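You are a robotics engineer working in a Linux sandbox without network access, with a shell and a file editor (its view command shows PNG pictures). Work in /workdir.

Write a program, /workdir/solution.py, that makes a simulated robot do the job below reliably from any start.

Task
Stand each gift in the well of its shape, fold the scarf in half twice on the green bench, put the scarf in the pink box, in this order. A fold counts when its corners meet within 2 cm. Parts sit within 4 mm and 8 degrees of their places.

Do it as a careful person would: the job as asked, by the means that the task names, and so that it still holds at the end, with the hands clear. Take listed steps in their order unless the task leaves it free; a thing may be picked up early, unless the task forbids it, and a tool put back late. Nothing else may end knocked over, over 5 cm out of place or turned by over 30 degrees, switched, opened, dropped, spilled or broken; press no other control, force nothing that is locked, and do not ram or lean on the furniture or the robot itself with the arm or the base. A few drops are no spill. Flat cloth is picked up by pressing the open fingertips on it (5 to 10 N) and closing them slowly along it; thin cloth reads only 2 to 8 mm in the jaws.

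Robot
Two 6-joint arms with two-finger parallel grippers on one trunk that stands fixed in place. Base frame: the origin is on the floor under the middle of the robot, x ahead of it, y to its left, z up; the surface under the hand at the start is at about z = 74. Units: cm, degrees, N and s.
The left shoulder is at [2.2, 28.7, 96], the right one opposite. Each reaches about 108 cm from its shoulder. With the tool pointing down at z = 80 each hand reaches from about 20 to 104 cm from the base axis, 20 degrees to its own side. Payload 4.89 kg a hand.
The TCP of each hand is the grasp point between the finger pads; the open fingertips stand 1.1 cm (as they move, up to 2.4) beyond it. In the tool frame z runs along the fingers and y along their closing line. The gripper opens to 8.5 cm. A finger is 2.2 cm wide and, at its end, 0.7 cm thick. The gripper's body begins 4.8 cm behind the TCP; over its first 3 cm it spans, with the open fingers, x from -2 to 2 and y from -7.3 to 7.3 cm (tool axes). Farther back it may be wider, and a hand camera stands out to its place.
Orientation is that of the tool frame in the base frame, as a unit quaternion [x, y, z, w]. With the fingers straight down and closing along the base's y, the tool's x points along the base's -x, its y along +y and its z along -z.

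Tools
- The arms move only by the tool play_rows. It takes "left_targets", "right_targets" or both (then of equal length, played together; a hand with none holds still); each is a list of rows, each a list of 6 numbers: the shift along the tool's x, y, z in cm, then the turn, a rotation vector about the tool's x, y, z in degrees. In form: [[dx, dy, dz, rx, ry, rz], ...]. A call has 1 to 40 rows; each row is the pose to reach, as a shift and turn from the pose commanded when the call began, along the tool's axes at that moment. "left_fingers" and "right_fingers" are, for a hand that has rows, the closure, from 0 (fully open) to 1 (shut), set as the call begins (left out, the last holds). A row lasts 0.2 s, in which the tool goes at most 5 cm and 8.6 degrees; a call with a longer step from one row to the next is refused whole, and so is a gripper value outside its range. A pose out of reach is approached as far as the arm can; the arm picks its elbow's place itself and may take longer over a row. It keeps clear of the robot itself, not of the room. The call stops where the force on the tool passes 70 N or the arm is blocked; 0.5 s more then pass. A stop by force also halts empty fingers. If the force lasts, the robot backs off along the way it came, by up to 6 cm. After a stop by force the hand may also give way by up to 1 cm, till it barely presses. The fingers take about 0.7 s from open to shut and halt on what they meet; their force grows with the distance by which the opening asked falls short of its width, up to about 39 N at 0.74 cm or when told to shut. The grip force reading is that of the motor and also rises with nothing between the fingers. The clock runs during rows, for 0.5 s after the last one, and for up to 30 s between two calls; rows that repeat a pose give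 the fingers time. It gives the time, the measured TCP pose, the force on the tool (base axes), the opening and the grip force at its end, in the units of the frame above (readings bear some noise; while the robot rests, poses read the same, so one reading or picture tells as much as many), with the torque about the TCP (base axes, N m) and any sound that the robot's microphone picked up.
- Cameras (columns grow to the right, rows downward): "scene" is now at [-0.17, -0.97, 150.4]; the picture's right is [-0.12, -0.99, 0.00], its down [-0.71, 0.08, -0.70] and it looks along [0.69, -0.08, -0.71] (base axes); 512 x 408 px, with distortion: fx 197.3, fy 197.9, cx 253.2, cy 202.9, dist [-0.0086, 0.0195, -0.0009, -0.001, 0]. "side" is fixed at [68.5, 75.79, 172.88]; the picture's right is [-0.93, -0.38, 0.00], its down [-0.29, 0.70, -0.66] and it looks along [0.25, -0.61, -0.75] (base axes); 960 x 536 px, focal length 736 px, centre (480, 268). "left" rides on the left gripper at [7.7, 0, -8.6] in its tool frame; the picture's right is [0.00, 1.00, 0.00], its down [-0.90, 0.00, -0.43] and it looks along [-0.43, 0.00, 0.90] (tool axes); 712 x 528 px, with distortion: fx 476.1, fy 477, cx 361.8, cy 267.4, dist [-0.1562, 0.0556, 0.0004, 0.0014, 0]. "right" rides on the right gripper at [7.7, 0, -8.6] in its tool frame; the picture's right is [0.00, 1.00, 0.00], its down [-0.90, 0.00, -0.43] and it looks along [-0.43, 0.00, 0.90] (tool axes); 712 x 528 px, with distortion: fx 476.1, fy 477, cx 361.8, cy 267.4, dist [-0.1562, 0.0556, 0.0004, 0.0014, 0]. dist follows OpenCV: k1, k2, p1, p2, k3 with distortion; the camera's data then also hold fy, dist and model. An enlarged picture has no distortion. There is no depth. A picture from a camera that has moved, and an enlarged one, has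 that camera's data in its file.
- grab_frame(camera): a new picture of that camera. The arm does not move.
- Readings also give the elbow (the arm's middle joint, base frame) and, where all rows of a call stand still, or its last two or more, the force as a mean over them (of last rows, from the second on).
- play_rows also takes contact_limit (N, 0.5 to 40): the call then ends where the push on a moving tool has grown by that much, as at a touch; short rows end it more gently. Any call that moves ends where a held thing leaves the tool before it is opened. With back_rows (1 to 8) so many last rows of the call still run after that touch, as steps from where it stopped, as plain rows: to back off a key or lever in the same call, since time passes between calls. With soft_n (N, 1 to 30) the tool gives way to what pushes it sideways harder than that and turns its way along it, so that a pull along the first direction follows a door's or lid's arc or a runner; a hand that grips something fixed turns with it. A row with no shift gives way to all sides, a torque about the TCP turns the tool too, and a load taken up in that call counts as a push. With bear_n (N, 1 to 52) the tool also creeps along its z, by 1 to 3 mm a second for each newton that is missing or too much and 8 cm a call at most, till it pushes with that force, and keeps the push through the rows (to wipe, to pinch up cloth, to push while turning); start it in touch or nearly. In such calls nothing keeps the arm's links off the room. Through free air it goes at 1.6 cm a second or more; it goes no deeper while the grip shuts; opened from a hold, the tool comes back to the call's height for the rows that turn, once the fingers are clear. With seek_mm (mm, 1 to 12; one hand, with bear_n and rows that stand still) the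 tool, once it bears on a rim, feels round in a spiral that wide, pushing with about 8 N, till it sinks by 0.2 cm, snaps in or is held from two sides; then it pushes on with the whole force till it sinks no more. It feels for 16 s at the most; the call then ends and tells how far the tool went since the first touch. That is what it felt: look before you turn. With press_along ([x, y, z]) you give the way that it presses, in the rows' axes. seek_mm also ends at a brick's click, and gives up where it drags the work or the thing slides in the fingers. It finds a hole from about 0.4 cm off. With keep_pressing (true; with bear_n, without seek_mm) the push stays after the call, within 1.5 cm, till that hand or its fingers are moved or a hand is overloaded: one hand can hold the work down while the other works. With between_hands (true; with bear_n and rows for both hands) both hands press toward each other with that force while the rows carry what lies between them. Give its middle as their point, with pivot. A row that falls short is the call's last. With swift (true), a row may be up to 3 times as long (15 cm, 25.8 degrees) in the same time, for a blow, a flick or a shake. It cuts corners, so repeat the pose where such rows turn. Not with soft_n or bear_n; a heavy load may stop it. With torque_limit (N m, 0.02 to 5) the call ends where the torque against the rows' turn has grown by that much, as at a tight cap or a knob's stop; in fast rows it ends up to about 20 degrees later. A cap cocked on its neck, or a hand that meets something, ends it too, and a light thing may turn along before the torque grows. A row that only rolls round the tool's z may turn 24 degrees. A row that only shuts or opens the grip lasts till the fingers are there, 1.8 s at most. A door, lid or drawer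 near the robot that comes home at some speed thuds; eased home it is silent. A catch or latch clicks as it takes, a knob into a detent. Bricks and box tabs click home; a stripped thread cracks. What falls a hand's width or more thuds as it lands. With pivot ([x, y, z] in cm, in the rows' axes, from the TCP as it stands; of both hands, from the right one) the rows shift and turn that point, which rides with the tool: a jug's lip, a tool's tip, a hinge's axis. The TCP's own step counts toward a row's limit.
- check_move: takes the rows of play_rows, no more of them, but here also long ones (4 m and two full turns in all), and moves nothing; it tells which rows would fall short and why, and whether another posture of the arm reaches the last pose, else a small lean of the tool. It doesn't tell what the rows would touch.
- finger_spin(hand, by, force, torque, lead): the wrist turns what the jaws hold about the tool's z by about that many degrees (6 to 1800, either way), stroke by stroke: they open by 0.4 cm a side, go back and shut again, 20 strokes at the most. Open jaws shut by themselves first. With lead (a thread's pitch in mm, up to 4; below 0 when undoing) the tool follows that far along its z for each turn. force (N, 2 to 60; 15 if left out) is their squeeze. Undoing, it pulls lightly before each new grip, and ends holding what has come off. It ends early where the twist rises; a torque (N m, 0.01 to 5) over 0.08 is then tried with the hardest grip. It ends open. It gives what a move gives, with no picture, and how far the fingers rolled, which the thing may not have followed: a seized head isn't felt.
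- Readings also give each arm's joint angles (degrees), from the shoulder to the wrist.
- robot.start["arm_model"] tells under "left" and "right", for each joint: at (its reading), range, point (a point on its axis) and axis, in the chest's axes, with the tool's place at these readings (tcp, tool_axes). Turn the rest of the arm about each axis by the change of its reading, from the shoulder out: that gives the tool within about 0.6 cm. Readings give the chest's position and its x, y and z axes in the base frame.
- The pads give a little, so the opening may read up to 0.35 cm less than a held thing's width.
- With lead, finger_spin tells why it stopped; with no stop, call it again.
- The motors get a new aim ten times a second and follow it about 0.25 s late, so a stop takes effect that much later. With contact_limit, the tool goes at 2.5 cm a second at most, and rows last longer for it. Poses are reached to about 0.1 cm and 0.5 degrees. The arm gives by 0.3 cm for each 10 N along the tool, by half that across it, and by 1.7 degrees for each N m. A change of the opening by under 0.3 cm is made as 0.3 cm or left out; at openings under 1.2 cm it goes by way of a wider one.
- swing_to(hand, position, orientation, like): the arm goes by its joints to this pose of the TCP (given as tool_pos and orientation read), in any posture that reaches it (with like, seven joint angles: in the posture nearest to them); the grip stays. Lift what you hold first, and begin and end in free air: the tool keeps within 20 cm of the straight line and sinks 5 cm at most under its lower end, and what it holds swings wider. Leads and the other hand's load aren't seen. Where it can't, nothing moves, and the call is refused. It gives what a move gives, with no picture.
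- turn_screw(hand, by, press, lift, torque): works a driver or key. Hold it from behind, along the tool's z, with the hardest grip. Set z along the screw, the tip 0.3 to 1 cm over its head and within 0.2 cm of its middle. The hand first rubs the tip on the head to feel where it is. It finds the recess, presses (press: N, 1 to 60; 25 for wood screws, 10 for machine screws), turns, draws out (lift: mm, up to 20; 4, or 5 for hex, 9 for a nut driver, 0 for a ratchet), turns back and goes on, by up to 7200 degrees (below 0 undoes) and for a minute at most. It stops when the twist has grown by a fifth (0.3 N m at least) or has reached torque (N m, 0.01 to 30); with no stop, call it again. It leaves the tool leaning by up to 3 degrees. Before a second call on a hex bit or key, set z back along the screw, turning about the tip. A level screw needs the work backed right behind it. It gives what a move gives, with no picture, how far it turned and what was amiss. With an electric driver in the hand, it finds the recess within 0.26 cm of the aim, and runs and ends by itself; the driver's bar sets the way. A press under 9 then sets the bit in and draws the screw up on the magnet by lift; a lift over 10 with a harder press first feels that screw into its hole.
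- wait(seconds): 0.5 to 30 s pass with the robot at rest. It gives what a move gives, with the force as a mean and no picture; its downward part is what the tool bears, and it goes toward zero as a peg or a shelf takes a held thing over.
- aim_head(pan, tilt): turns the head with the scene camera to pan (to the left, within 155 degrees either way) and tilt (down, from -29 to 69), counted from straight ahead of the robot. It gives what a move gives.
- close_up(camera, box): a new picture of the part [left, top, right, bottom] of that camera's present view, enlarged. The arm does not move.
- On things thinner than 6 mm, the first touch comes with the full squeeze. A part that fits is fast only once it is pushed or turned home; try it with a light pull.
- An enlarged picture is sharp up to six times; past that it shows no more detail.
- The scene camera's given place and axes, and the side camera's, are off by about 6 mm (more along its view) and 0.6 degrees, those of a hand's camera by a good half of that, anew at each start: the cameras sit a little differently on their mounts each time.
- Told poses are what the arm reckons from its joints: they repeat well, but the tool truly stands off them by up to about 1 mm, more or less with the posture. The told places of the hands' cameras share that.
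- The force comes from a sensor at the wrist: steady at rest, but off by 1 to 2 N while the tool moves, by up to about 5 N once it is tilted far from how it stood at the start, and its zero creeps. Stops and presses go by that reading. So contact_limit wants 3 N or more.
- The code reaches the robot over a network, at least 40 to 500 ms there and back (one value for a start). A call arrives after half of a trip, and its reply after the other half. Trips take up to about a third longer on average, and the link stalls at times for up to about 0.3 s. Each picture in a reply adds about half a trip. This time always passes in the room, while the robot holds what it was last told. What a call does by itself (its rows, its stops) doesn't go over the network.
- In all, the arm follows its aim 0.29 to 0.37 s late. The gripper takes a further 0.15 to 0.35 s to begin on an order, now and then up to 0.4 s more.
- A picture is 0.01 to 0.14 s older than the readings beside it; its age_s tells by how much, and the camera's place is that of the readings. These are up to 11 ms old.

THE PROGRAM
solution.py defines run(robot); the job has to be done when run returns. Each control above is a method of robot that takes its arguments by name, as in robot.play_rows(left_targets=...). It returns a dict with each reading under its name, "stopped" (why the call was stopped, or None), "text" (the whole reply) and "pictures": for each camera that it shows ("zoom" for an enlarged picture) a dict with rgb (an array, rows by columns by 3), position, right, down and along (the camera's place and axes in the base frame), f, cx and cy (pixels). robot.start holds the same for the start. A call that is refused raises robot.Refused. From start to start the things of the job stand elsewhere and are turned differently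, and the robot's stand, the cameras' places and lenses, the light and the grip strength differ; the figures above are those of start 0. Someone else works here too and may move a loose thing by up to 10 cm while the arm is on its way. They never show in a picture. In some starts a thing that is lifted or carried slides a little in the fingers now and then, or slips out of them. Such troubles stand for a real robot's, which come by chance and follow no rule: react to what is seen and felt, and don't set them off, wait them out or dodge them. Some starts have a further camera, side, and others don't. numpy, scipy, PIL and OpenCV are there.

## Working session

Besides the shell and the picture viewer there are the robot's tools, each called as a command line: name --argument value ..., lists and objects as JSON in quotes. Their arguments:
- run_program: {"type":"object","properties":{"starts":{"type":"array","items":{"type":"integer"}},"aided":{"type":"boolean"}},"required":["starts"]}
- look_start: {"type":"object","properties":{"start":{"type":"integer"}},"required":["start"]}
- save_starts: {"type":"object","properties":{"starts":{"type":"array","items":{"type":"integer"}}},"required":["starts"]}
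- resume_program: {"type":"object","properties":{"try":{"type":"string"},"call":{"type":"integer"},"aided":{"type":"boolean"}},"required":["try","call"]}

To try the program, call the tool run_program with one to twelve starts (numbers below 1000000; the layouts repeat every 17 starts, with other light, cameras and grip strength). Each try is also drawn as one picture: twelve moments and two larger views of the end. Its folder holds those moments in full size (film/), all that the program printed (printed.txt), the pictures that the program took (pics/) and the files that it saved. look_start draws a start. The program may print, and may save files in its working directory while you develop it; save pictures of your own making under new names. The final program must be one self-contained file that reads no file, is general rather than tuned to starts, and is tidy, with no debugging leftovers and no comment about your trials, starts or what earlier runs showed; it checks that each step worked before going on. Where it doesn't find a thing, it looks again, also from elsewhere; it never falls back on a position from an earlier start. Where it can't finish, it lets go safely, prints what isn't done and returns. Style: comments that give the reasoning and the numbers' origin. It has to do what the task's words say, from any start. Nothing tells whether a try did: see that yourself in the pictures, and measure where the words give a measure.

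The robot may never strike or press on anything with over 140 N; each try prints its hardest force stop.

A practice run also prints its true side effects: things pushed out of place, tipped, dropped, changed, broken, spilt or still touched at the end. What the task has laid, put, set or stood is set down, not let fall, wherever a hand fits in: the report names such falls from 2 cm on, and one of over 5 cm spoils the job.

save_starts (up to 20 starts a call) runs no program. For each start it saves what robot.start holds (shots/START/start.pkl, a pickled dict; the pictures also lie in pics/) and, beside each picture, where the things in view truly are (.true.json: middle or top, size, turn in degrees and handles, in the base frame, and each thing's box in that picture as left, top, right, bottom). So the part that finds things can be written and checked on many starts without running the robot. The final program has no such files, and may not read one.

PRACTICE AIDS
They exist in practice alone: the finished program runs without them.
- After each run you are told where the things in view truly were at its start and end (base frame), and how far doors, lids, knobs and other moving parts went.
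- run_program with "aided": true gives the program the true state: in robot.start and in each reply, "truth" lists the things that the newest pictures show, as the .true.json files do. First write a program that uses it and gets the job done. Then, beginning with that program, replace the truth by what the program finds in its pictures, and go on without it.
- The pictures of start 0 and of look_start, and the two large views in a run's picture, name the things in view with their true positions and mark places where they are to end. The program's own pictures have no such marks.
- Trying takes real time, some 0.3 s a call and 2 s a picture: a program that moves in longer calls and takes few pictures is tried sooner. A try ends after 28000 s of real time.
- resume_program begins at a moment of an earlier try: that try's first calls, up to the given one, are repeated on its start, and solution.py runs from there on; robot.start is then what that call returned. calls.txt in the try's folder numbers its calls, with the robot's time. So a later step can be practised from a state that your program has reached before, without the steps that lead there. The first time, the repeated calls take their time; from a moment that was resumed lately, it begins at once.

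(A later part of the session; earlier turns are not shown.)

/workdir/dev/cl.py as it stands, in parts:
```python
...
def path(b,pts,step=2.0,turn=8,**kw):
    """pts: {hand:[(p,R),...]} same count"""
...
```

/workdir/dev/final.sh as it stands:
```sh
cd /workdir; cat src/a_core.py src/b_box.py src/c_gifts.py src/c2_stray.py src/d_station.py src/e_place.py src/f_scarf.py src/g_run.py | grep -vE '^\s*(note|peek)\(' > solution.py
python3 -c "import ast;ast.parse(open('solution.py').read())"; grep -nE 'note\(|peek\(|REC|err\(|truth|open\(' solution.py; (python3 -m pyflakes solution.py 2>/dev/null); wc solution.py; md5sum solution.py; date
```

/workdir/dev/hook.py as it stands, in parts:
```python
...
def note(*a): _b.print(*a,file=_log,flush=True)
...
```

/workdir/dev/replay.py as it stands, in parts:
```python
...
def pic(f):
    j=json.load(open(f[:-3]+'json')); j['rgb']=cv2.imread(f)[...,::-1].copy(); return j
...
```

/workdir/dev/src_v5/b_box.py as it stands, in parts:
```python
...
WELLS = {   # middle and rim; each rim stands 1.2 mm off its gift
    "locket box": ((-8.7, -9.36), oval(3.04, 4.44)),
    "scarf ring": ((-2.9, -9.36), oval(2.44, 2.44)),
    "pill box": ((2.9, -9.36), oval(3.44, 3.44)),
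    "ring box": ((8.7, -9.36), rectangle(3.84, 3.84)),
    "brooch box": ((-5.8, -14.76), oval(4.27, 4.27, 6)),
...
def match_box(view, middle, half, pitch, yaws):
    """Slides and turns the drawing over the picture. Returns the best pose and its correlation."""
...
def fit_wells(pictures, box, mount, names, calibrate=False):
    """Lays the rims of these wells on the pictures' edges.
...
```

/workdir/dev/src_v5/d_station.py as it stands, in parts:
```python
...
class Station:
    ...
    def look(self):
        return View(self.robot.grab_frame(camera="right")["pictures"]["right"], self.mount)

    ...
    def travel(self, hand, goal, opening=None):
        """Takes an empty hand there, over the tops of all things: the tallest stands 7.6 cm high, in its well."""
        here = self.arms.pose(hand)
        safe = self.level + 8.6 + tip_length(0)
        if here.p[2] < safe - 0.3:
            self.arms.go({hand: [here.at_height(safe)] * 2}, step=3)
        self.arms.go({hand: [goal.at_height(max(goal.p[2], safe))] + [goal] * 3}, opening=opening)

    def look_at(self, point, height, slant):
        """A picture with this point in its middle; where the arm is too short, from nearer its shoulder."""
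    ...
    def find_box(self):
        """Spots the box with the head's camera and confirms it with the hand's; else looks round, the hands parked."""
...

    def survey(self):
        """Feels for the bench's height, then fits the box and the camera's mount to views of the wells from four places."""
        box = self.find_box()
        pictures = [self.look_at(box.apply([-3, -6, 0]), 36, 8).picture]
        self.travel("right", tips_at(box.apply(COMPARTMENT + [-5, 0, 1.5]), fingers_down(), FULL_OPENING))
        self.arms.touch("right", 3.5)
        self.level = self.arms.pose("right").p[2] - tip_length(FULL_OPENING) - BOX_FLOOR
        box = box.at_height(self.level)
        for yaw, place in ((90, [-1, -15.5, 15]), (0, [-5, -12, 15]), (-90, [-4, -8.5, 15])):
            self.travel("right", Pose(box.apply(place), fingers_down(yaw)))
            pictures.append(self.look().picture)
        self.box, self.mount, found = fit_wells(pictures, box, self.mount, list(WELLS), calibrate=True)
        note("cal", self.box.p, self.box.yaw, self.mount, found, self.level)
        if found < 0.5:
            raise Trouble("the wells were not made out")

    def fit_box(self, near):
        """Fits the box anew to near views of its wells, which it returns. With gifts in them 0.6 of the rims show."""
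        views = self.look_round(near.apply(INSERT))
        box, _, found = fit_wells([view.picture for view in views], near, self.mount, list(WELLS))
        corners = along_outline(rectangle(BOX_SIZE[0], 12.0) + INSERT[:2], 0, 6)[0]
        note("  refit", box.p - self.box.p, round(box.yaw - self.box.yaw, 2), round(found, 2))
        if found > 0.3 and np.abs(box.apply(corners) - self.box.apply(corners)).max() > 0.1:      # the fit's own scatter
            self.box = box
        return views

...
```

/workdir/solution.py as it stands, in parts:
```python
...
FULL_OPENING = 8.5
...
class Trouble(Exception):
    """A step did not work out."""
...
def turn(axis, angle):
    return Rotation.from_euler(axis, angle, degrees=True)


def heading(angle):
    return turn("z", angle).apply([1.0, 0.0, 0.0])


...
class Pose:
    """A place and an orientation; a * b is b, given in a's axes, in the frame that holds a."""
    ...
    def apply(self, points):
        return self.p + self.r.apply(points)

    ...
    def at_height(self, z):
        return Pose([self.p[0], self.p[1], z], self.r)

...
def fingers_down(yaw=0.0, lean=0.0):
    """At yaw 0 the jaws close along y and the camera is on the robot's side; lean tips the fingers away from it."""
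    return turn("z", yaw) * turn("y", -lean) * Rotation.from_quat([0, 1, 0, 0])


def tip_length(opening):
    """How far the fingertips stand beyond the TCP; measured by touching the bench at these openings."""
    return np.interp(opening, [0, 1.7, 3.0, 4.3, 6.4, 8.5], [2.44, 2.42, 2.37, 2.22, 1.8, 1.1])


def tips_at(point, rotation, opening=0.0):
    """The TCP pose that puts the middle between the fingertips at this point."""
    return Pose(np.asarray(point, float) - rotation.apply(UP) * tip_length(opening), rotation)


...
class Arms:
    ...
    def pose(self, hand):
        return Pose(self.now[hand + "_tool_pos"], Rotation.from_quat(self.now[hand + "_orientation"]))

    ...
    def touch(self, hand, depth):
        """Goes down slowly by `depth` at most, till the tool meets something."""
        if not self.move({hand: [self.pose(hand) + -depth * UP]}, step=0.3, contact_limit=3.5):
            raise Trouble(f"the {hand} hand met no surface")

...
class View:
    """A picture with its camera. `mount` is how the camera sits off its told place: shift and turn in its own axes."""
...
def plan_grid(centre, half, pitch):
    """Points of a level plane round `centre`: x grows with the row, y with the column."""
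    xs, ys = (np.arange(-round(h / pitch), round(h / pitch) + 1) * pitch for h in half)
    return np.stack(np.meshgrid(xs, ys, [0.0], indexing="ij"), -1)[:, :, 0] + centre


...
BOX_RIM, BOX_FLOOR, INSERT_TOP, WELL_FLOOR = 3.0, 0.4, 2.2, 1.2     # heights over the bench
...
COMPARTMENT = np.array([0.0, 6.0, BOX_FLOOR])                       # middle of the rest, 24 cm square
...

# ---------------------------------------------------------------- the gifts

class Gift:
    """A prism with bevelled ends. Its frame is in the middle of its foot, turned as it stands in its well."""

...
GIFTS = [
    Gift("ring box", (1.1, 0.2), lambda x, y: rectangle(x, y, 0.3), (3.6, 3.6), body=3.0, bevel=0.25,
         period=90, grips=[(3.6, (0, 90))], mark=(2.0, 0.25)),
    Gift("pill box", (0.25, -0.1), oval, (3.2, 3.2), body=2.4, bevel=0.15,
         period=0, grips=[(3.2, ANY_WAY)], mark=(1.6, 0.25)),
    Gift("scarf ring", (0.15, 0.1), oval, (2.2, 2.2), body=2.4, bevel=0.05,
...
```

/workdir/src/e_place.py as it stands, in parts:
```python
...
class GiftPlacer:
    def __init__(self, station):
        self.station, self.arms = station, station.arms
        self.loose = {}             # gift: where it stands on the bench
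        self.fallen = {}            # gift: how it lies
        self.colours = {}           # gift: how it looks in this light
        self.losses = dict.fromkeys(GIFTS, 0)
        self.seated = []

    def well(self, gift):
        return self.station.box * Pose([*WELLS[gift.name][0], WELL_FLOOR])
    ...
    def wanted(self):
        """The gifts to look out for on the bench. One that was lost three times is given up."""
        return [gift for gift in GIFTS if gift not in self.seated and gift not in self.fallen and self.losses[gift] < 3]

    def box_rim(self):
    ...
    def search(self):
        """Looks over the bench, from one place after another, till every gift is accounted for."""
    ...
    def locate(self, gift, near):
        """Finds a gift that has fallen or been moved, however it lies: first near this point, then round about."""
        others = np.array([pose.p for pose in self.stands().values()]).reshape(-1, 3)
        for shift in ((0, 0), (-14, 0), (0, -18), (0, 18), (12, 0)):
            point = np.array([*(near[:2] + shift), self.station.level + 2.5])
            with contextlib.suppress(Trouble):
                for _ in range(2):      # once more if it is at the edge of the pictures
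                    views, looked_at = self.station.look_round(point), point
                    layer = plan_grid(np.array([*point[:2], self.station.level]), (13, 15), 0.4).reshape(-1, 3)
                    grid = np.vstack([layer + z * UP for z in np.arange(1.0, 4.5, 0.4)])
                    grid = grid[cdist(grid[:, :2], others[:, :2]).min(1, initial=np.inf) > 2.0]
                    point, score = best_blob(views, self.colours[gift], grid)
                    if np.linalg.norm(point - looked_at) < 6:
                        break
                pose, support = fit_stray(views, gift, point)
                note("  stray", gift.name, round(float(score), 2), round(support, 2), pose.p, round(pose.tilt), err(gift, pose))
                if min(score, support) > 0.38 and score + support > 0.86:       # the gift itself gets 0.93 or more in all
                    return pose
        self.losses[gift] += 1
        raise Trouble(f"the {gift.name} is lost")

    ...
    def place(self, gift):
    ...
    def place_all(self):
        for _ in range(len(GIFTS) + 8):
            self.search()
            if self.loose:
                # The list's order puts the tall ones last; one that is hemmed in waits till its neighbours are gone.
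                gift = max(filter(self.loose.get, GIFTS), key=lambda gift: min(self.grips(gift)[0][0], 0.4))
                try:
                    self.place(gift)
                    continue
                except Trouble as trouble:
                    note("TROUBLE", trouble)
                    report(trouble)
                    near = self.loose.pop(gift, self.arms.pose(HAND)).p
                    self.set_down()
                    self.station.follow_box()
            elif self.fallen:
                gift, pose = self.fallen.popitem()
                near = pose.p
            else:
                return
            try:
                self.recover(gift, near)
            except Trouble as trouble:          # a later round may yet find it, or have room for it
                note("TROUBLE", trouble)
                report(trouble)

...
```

```bash
cd /workdir; python3 - <<'E'
def edit(p,pairs):
    s=open(p).read()
    for a,b in pairs:
        assert s.count(a)==1,(s.count(a),a); s=s.replace(a,b)
    open(p,'w').write(s)
edit('src/b_box.py',[('''

# ---------------------------------------------------------------- the gifts
''','''

def calibrate_on_wells(pictures, box):
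    """Fits box and mount from a guess that may be 2 cm off. Returns them, and the share of the rims found in place.

    A fit draws in edges from 0.7 cm away only, so it is begun at guesses that far apart, the nearest first. The right
    one finds nearly all of the empty wells' rims, one that has caught on other edges little more than half.
    """
    fits = []
    for shift in sorted(plan_grid(np.zeros(3), (1.4, 1.4), 0.7).reshape(-1, 3), key=np.linalg.norm):
        fits.append(fit_wells(pictures, box + shift, np.zeros(6), list(WELLS), calibrate=True))
        if fits[-1][2] > 0.9:
            break
    return max(fits, key=lambda fit: fit[2])


# ---------------------------------------------------------------- the gifts
''')])
edit('src/d_station.py',[('fit_wells(pictures, box, self.mount, list(WELLS), calibrate=True)','calibrate_on_wells(pictures, box)'),('if found < 0.5:','if found < 0.6:')])
edit('src/e_place.py',[('''        self.losses = dict.fromkeys(GIFTS, 0)
        self.seated = []
''','''        self.seated = []
        self.losses = 0             # how often a search for a fallen or moved gift came to nothing
'''),('''        """The gifts to look out for on the bench. One that was lost three times is given up."""
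        return [gift for gift in GIFTS if gift not in self.seated and gift not in self.fallen and self.losses[gift] < 3]
''','''        """The gifts that should be standing on the bench."""
        return [gift for gift in GIFTS if gift not in self.seated and gift not in self.fallen]
'''),('self.losses[gift] += 1','self.losses += 1'),
('''        for _ in range(len(GIFTS) + 8):
            self.search()
''','''        for _ in range(len(GIFTS) + 8):
            if self.losses > 3:         # more of the same would only put the rest at risk
                return
            self.search()
''')])
E
sh dev/final.sh; awk 'length>124' solution.py
cat > dev/cal2.py <<'E'
import sys,time
sys.path.insert(0,'/workdir/dev')
from replay import *
from multiprocessing import Pool
cv2.setNumThreads(1)
def job(r):
    fs=sorted(glob.glob(r+'/pics/*right.png'))[1:12]; ps=[pic(f) for f in fs]
    k=[i for i,p in enumerate(ps) if abs(p['right'][0])>.9][0]
    pos=np.array(ps[k-2]['position']); box,m=S.match_box(S.View(ps[k-2]),[pos[0]+15.5,pos[1],74],(14,14),.4,np.arange(-24,25,2))
    t=time.time(); f0=S.fit_wells(ps[k-1:k+3],box,np.zeros(6),list(S.WELLS),True)[2]; t=time.time()-t
    b,mount,f=S.calibrate_on_wells(ps[k-1:k+3],box); out=f'{r[-4:]} off {(box.p-b.p)[:2]} first {f0:.2f} ({t:.1f}s) best {f:.2f} box {b.p[:2]} {b.yaw:.1f} |'
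    rng=np.random.default_rng(int(r[-4:])); a=rng.uniform(0,360); t=time.time()
    b2,_,f2=S.calibrate_on_wells(ps[k-1:k+3],S.Pose(b.p+1.7*S.heading(a),S.turn('z',b.yaw+rng.uniform(-1.5,1.5))))
    return out+f' from 1.7 off: {f2:.2f} {np.linalg.norm(b2.p-b.p):.2f} {time.time()-t:.0f}s'
if __name__=='__main__':
    for o in Pool(2).imap(job,sorted(glob.glob('/workdir/runs/092_*')+glob.glob('/workdir/runs/088_*'))[::-1]): print(o,flush=True)
E
timeout 100 python3 dev/cal2.py; for d in runs/092_*; do echo $d $(stat -c %y $d/solution.py $d/pics/000_right.png $d/film.png | cut -c12-19); done; grep -h "^cal " runs/*/log.txt | awk '{print $(NF-1)}' | sort -n | awk '{a[NR]=$1} END{print NR,a[1],a[2],a[3],a[4],a[5],a[6],a[int(NR/2)]}'
```

```text
 1473 10073 79987 solution.py
660eef1fd893a5ce06b4bac3ca82caed  solution.py
runs/092_start6008 15:08:53 00:00:00 00:00:00
runs/092_start6009 15:09:30 00:00:00 00:00:00
runs/092_start6010 15:09:27 00:00:00 00:00:00
runs/092_start6011 15:08:53 00:00:00 00:00:00
runs/092_start6012 15:09:27 00:00:00 00:00:00
runs/092_start6013 15:08:53 00:00:00 00:00:00
runs/092_start6014 15:09:27 00:00:00 00:00:00
runs/092_start6015 15:08:51 00:00:00 00:00:00
runs/092_start6016 15:09:32 00:00:00 00:00:00
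runs/092_start6017 15:09:30 00:00:00 00:00:00
runs/092_start6018 15:08:53 00:00:00 00:00:00
runs/092_start6019 15:08:52 00:00:00 00:00:00
115 -0.24] -0.12] 0.02] 0.13] 0.24] 0.37] 0.9841101694915254
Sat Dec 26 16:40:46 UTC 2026Traceback (most recent call last):
  File "<stdin>", line 6, in <module>
  File "<stdin>", line 4, in edit
AssertionError: (0, '\n\n# ---------------------------------------------------------------- the gifts\n')
multiprocessing.pool.RemoteTraceback: 
"""
Traceback (most recent call last):
  File "/workdir/dev/cal2.py", line 11, in job
    b,mount,f=S.calibrate_on_wells(ps[k-1:k+3],box); out=f'{r[-4:]} off {(box.p-b.p)[:2]} first {f0:.2f} ({t:.1f}s) best {f:.2f} box {b.p[:2]} {b.yaw:.1f} |'
              ^^^^^^^^^^^^^^^^^^^^
AttributeError: module 'sol' has no attribute 'calibrate_on_wells'
"""

The above exception was the direct cause of the following exception:

Traceback (most recent call last):
  File "/workdir/dev/cal2.py", line 16, in <module>
    for o in Pool(2).imap(job,sorted(glob.glob('/workdir/runs/092_*')+glob.glob('/workdir/runs/088_*'))[::-1]): print(o,flush=True)
             ~~~~~~~~~~~~^^^^^^^^^^^^^^^^^^^^^^^^^^^^^^^^^^^^^^^^^^^^^^^^^^^^^^^^^^^^^^^^^^^^^^^^^^^^^^^^^^^^^
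AttributeError: module 'sol' has no attribute 'calibrate_on_wells'
```

```bash
cd /workdir; python3 - <<'E'
def edit(p,pairs):
    s=open(p).read()
    for a,b in pairs:
        assert s.count(a)==1,(s.count(a),a); s=s.replace(a,b)
    open(p,'w').write(s)
s=open('src/b_box.py').read().rstrip('\n')
open('src/b_box.py','w').write(s+'''


def calibrate_on_wells(pictures, box):
    """Fits box and mount from a guess that may be 2 cm off. Returns them, and the share of the rims found in place.

    A fit draws in edges from 0.7 cm away only, so it is begun at guesses that far apart, the nearest first. The right
    one finds nearly all of the empty wells' rims, one that has caught on other edges little more than half.
    """
    fits = []
    for shift in sorted(plan_grid(np.zeros(3), (1.4, 1.4), 0.7).reshape(-1, 3), key=np.linalg.norm):
        fits.append(fit_wells(pictures, box + shift, np.zeros(6), list(WELLS), calibrate=True))
        if fits[-1][2] > 0.9:
            break
    return max(fits, key=lambda fit: fit[2])
''')
edit('src/d_station.py',[('fit_wells(pictures, box, self.mount, list(WELLS), calibrate=True)','calibrate_on_wells(pictures, box)'),('if found < 0.5:','if found < 0.6:')])
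edit('src/e_place.py',[('''        self.losses = dict.fromkeys(GIFTS, 0)
        self.seated = []
''','''        self.seated = []
        self.losses = 0             # how often a search for a fallen or moved gift came to nothing
'''),('''        """The gifts to look out for on the bench. One that was lost three times is given up."""
        return [gift for gift in GIFTS if gift not in self.seated and gift not in self.fallen and self.losses[gift] < 3]
''','''        """The gifts that should be standing on the bench."""
        return [gift for gift in GIFTS if gift not in self.seated and gift not in self.fallen]
'''),('self.losses[gift] += 1','self.losses += 1'),
('''        for _ in range(len(GIFTS) + 8):
            self.search()
''','''        for _ in range(len(GIFTS) + 8):
            if self.losses > 3:         # more of the same would only put the rest at risk
                return
            self.search()
''')])
E
sh dev/final.sh; awk 'length>124' solution.py; timeout 100 python3 dev/cal2.py
```

```text
 1489 10188 80755 solution.py
38a205683e10c8179565cd6aca57796f  solution.py
6019 off [ 0.66 -0.5 ] first 0.99 (0.2s) best 0.99 box [ 84.05 -18.51] -0.4 | from 1.7 off: 0.99 0.00 2s
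6018 off [ 0.37 -0.64] first 0.98 (0.3s) best 0.98 box [ 84.01 -18.44] -0.0 | from 1.7 off: 0.98 0.00 3s
6017 off [-0.09 -0.05] first 0.99 (0.2s) best 0.99 box [ 83.99 -38.36] 0.1 | from 1.7 off: 0.99 0.00 4s
6016 off [-0.53 -0.36] first 0.98 (0.2s) best 0.98 box [ 84.1  -38.43] -0.2 | from 1.7 off: 0.98 0.00 2s
6015 off [-0.22  0.07] first 0.98 (0.2s) best 0.98 box [ 84.12 -33.44] -0.2 | from 1.7 off: 0.99 0.00 1s
6014 off [0.12 0.34] first 0.99 (0.2s) best 0.99 box [ 83.95 -33.28] 0.2 | from 1.7 off: 0.99 0.00 6s
6013 off [0.47 0.09] first 0.99 (0.2s) best 0.99 box [ 83.91 -18.45] 0.2 | from 1.7 off: 0.99 0.00 3s
6012 off [ 0.2  -0.01] first 0.99 (0.2s) best 0.99 box [ 83.97 -18.37] -0.0 | from 1.7 off: 0.99 0.00 2s
6011 off [-0.71 -0.97] first 0.56 (0.3s) best 0.97 box [ 83.96 -23.55] -0.2 | from 1.7 off: 0.97 0.00 9s
6010 off [ 0.26 -0.21] first 0.99 (0.2s) best 0.99 box [ 83.97 -28.39] -0.0 | from 1.7 off: 0.99 0.00 3s
6009 off [0.04 0.23] first 0.99 (0.2s) best 0.99 box [ 84.06 -38.39] -0.1 | from 1.7 off: 0.99 0.00 1s
6008 off [-0.1  0.1] first 0.99 (0.2s) best 0.99 box [ 84.03 -23.47] -0.1 | from 1.7 off: 0.99 0.00 3s
5012 off [ 0.59 -0.7 ] first 0.99 (0.2s) best 0.99 box [ 84.02 -33.51] 0.1 | from 1.7 off: 0.99 0.00 4s
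5011 off [-0.21 -0.15] first 0.98 (0.2s) best 0.98 box [ 84.02 -33.39] 0.1 | from 1.7 off: 0.98 0.00 3s
5010 off [-0.3  -0.04] first 0.98 (0.2s) best 0.98 box [ 84.02 -18.39] -0.2 | from 1.7 off: 0.98 0.00 4s
5009 off [-0.13 -0.16] first 0.97 (0.2s) best 0.97 box [ 83.88 -18.42] 0.1 | from 1.7 off: 0.97 0.00 2s
5008 off [ 0.06 -0.09] first 0.98 (0.2s) best 0.98 box [ 83.9  -23.53] 0.3 | from 1.7 off: 0.98 0.00 3s
5007 off [0.04 0.2 ] first 0.99 (0.2s) best 0.99 box [ 83.98 -28.47] 0.1 | from 1.7 off: 0.99 0.00 1s
5006 off [-0.18 -0.15] first 0.98 (0.2s) best 0.98 box [ 83.94 -38.47] 0.1 | from 1.7 off: 0.98 0.00 4s
5005 off [ 0.39 -0.3 ] first 0.98 (0.2s) best 0.98 box [ 84.05 -23.41] -0.0 | from 1.7 off: 0.98 0.00 1s
5004 off [0.23 0.16] first 0.99 (0.2s) best 0.99 box [ 88.96 -23.56] -0.1 | from 1.7 off: 0.99 0.00 1s
5003 off [ 0.07 -0.34] first 0.99 (0.2s) best 0.99 box [ 83.96 -18.51] -0.2 | from 1.7 off: 0.99 0.00 5s
5002 off [ 0.39 -0.31] first 0.99 (0.2s) best 0.99 box [ 84.03 -28.44] -0.0 | from 1.7 off: 0.99 0.00 5s
5001 off [0.41 0.1 ] first 1.00 (0.2s) best 1.00 box [ 89.06 -33.43] -0.1 | from 1.7 off: 1.00 0.00 1s
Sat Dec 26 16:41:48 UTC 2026
```

```bash
cd /workdir; python3 - <<'E'
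p='src/d_station.py'; s=open(p).read(); a=s.index('    def survey(self):'); b=s.index('    def fit_box(self, near):')
open(p,'w').write(s[:a]+'''    def survey(self):
        """Feels for the bench's height, then fits the box and the camera's mount to views of the wells from four places."""
        for _ in range(3):
            box = self.find_box()
            pictures = [self.look_at(box.apply([-3, -6, 0]), 36, 8).picture]
            self.travel("right", tips_at(box.apply(COMPARTMENT + [-5, 0, 1.5]), fingers_down(), FULL_OPENING))
            self.arms.touch("right", 3.5)
            level = self.arms.pose("right").p[2] - tip_length(FULL_OPENING) - BOX_FLOOR
            box = box.at_height(level)
            for yaw, place in ((90, [-1, -15.5, 15]), (0, [-5, -12, 15]), (-90, [-4, -8.5, 15])):
                self.travel("right", Pose(box.apply(place), fingers_down(yaw)))
                pictures.append(self.look().picture)
            box, mount, found = calibrate_on_wells(pictures, box)
            note("cal", box.p, box.yaw, mount, found, level)
            if found > 0.75:
                self.box, self.mount, self.level = box, mount, level
                return
        raise Trouble("the wells were not made out")

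'''+s[b:])
E
sh dev/final.sh; awk 'length>124' solution.py; cp solution.py dev/final_v5.py; diff dev/final_v4.py solution.py | grep '^>' | head -60; python3 -c "
import runpy; runpy.run_path('solution.py'); print('loads')"
```

```text
 1492 10200 80895 solution.py
c80ca6de96220ca74f9a4f74d0ea22d0  solution.py
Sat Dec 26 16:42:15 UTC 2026
> def calibrate_on_wells(pictures, box):
>     """Fits box and mount from a guess that may be 2 cm off. Returns them, and the share of the rims found in place.
> 
>     A fit draws in edges from 0.7 cm away only, so it is begun at guesses that far apart, the nearest first. The right
>     one finds nearly all of the empty wells' rims, one that has caught on other edges little more than half.
>     """
>     fits = []
>     for shift in sorted(plan_grid(np.zeros(3), (1.4, 1.4), 0.7).reshape(-1, 3), key=np.linalg.norm):
>         fits.append(fit_wells(pictures, box + shift, np.zeros(6), list(WELLS), calibrate=True))
>         if fits[-1][2] > 0.9:
>             break
>     return max(fits, key=lambda fit: fit[2])
> 
> 
>         for _ in range(3):
>             box = self.find_box()
>             pictures = [self.look_at(box.apply([-3, -6, 0]), 36, 8).picture]
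>             self.travel("right", tips_at(box.apply(COMPARTMENT + [-5, 0, 1.5]), fingers_down(), FULL_OPENING))
>             self.arms.touch("right", 3.5)
>             level = self.arms.pose("right").p[2] - tip_length(FULL_OPENING) - BOX_FLOOR
>             box = box.at_height(level)
>             for yaw, place in ((90, [-1, -15.5, 15]), (0, [-5, -12, 15]), (-90, [-4, -8.5, 15])):
>                 self.travel("right", Pose(box.apply(place), fingers_down(yaw)))
>                 pictures.append(self.look().picture)
>             box, mount, found = calibrate_on_wells(pictures, box)
>             if found > 0.75:
>                 self.box, self.mount, self.level = box, mount, level
>                 return
>         raise Trouble("the wells were not made out")
>         self.losses = 0             # how often a search for a fallen or moved gift came to nothing
>         """The gifts that should be standing on the bench."""
>         return [gift for gift in GIFTS if gift not in self.seated and gift not in self.fallen]
>         self.losses += 1
>             if self.losses > 3:         # more of the same would only put the rest at risk
>                 return
loads
```

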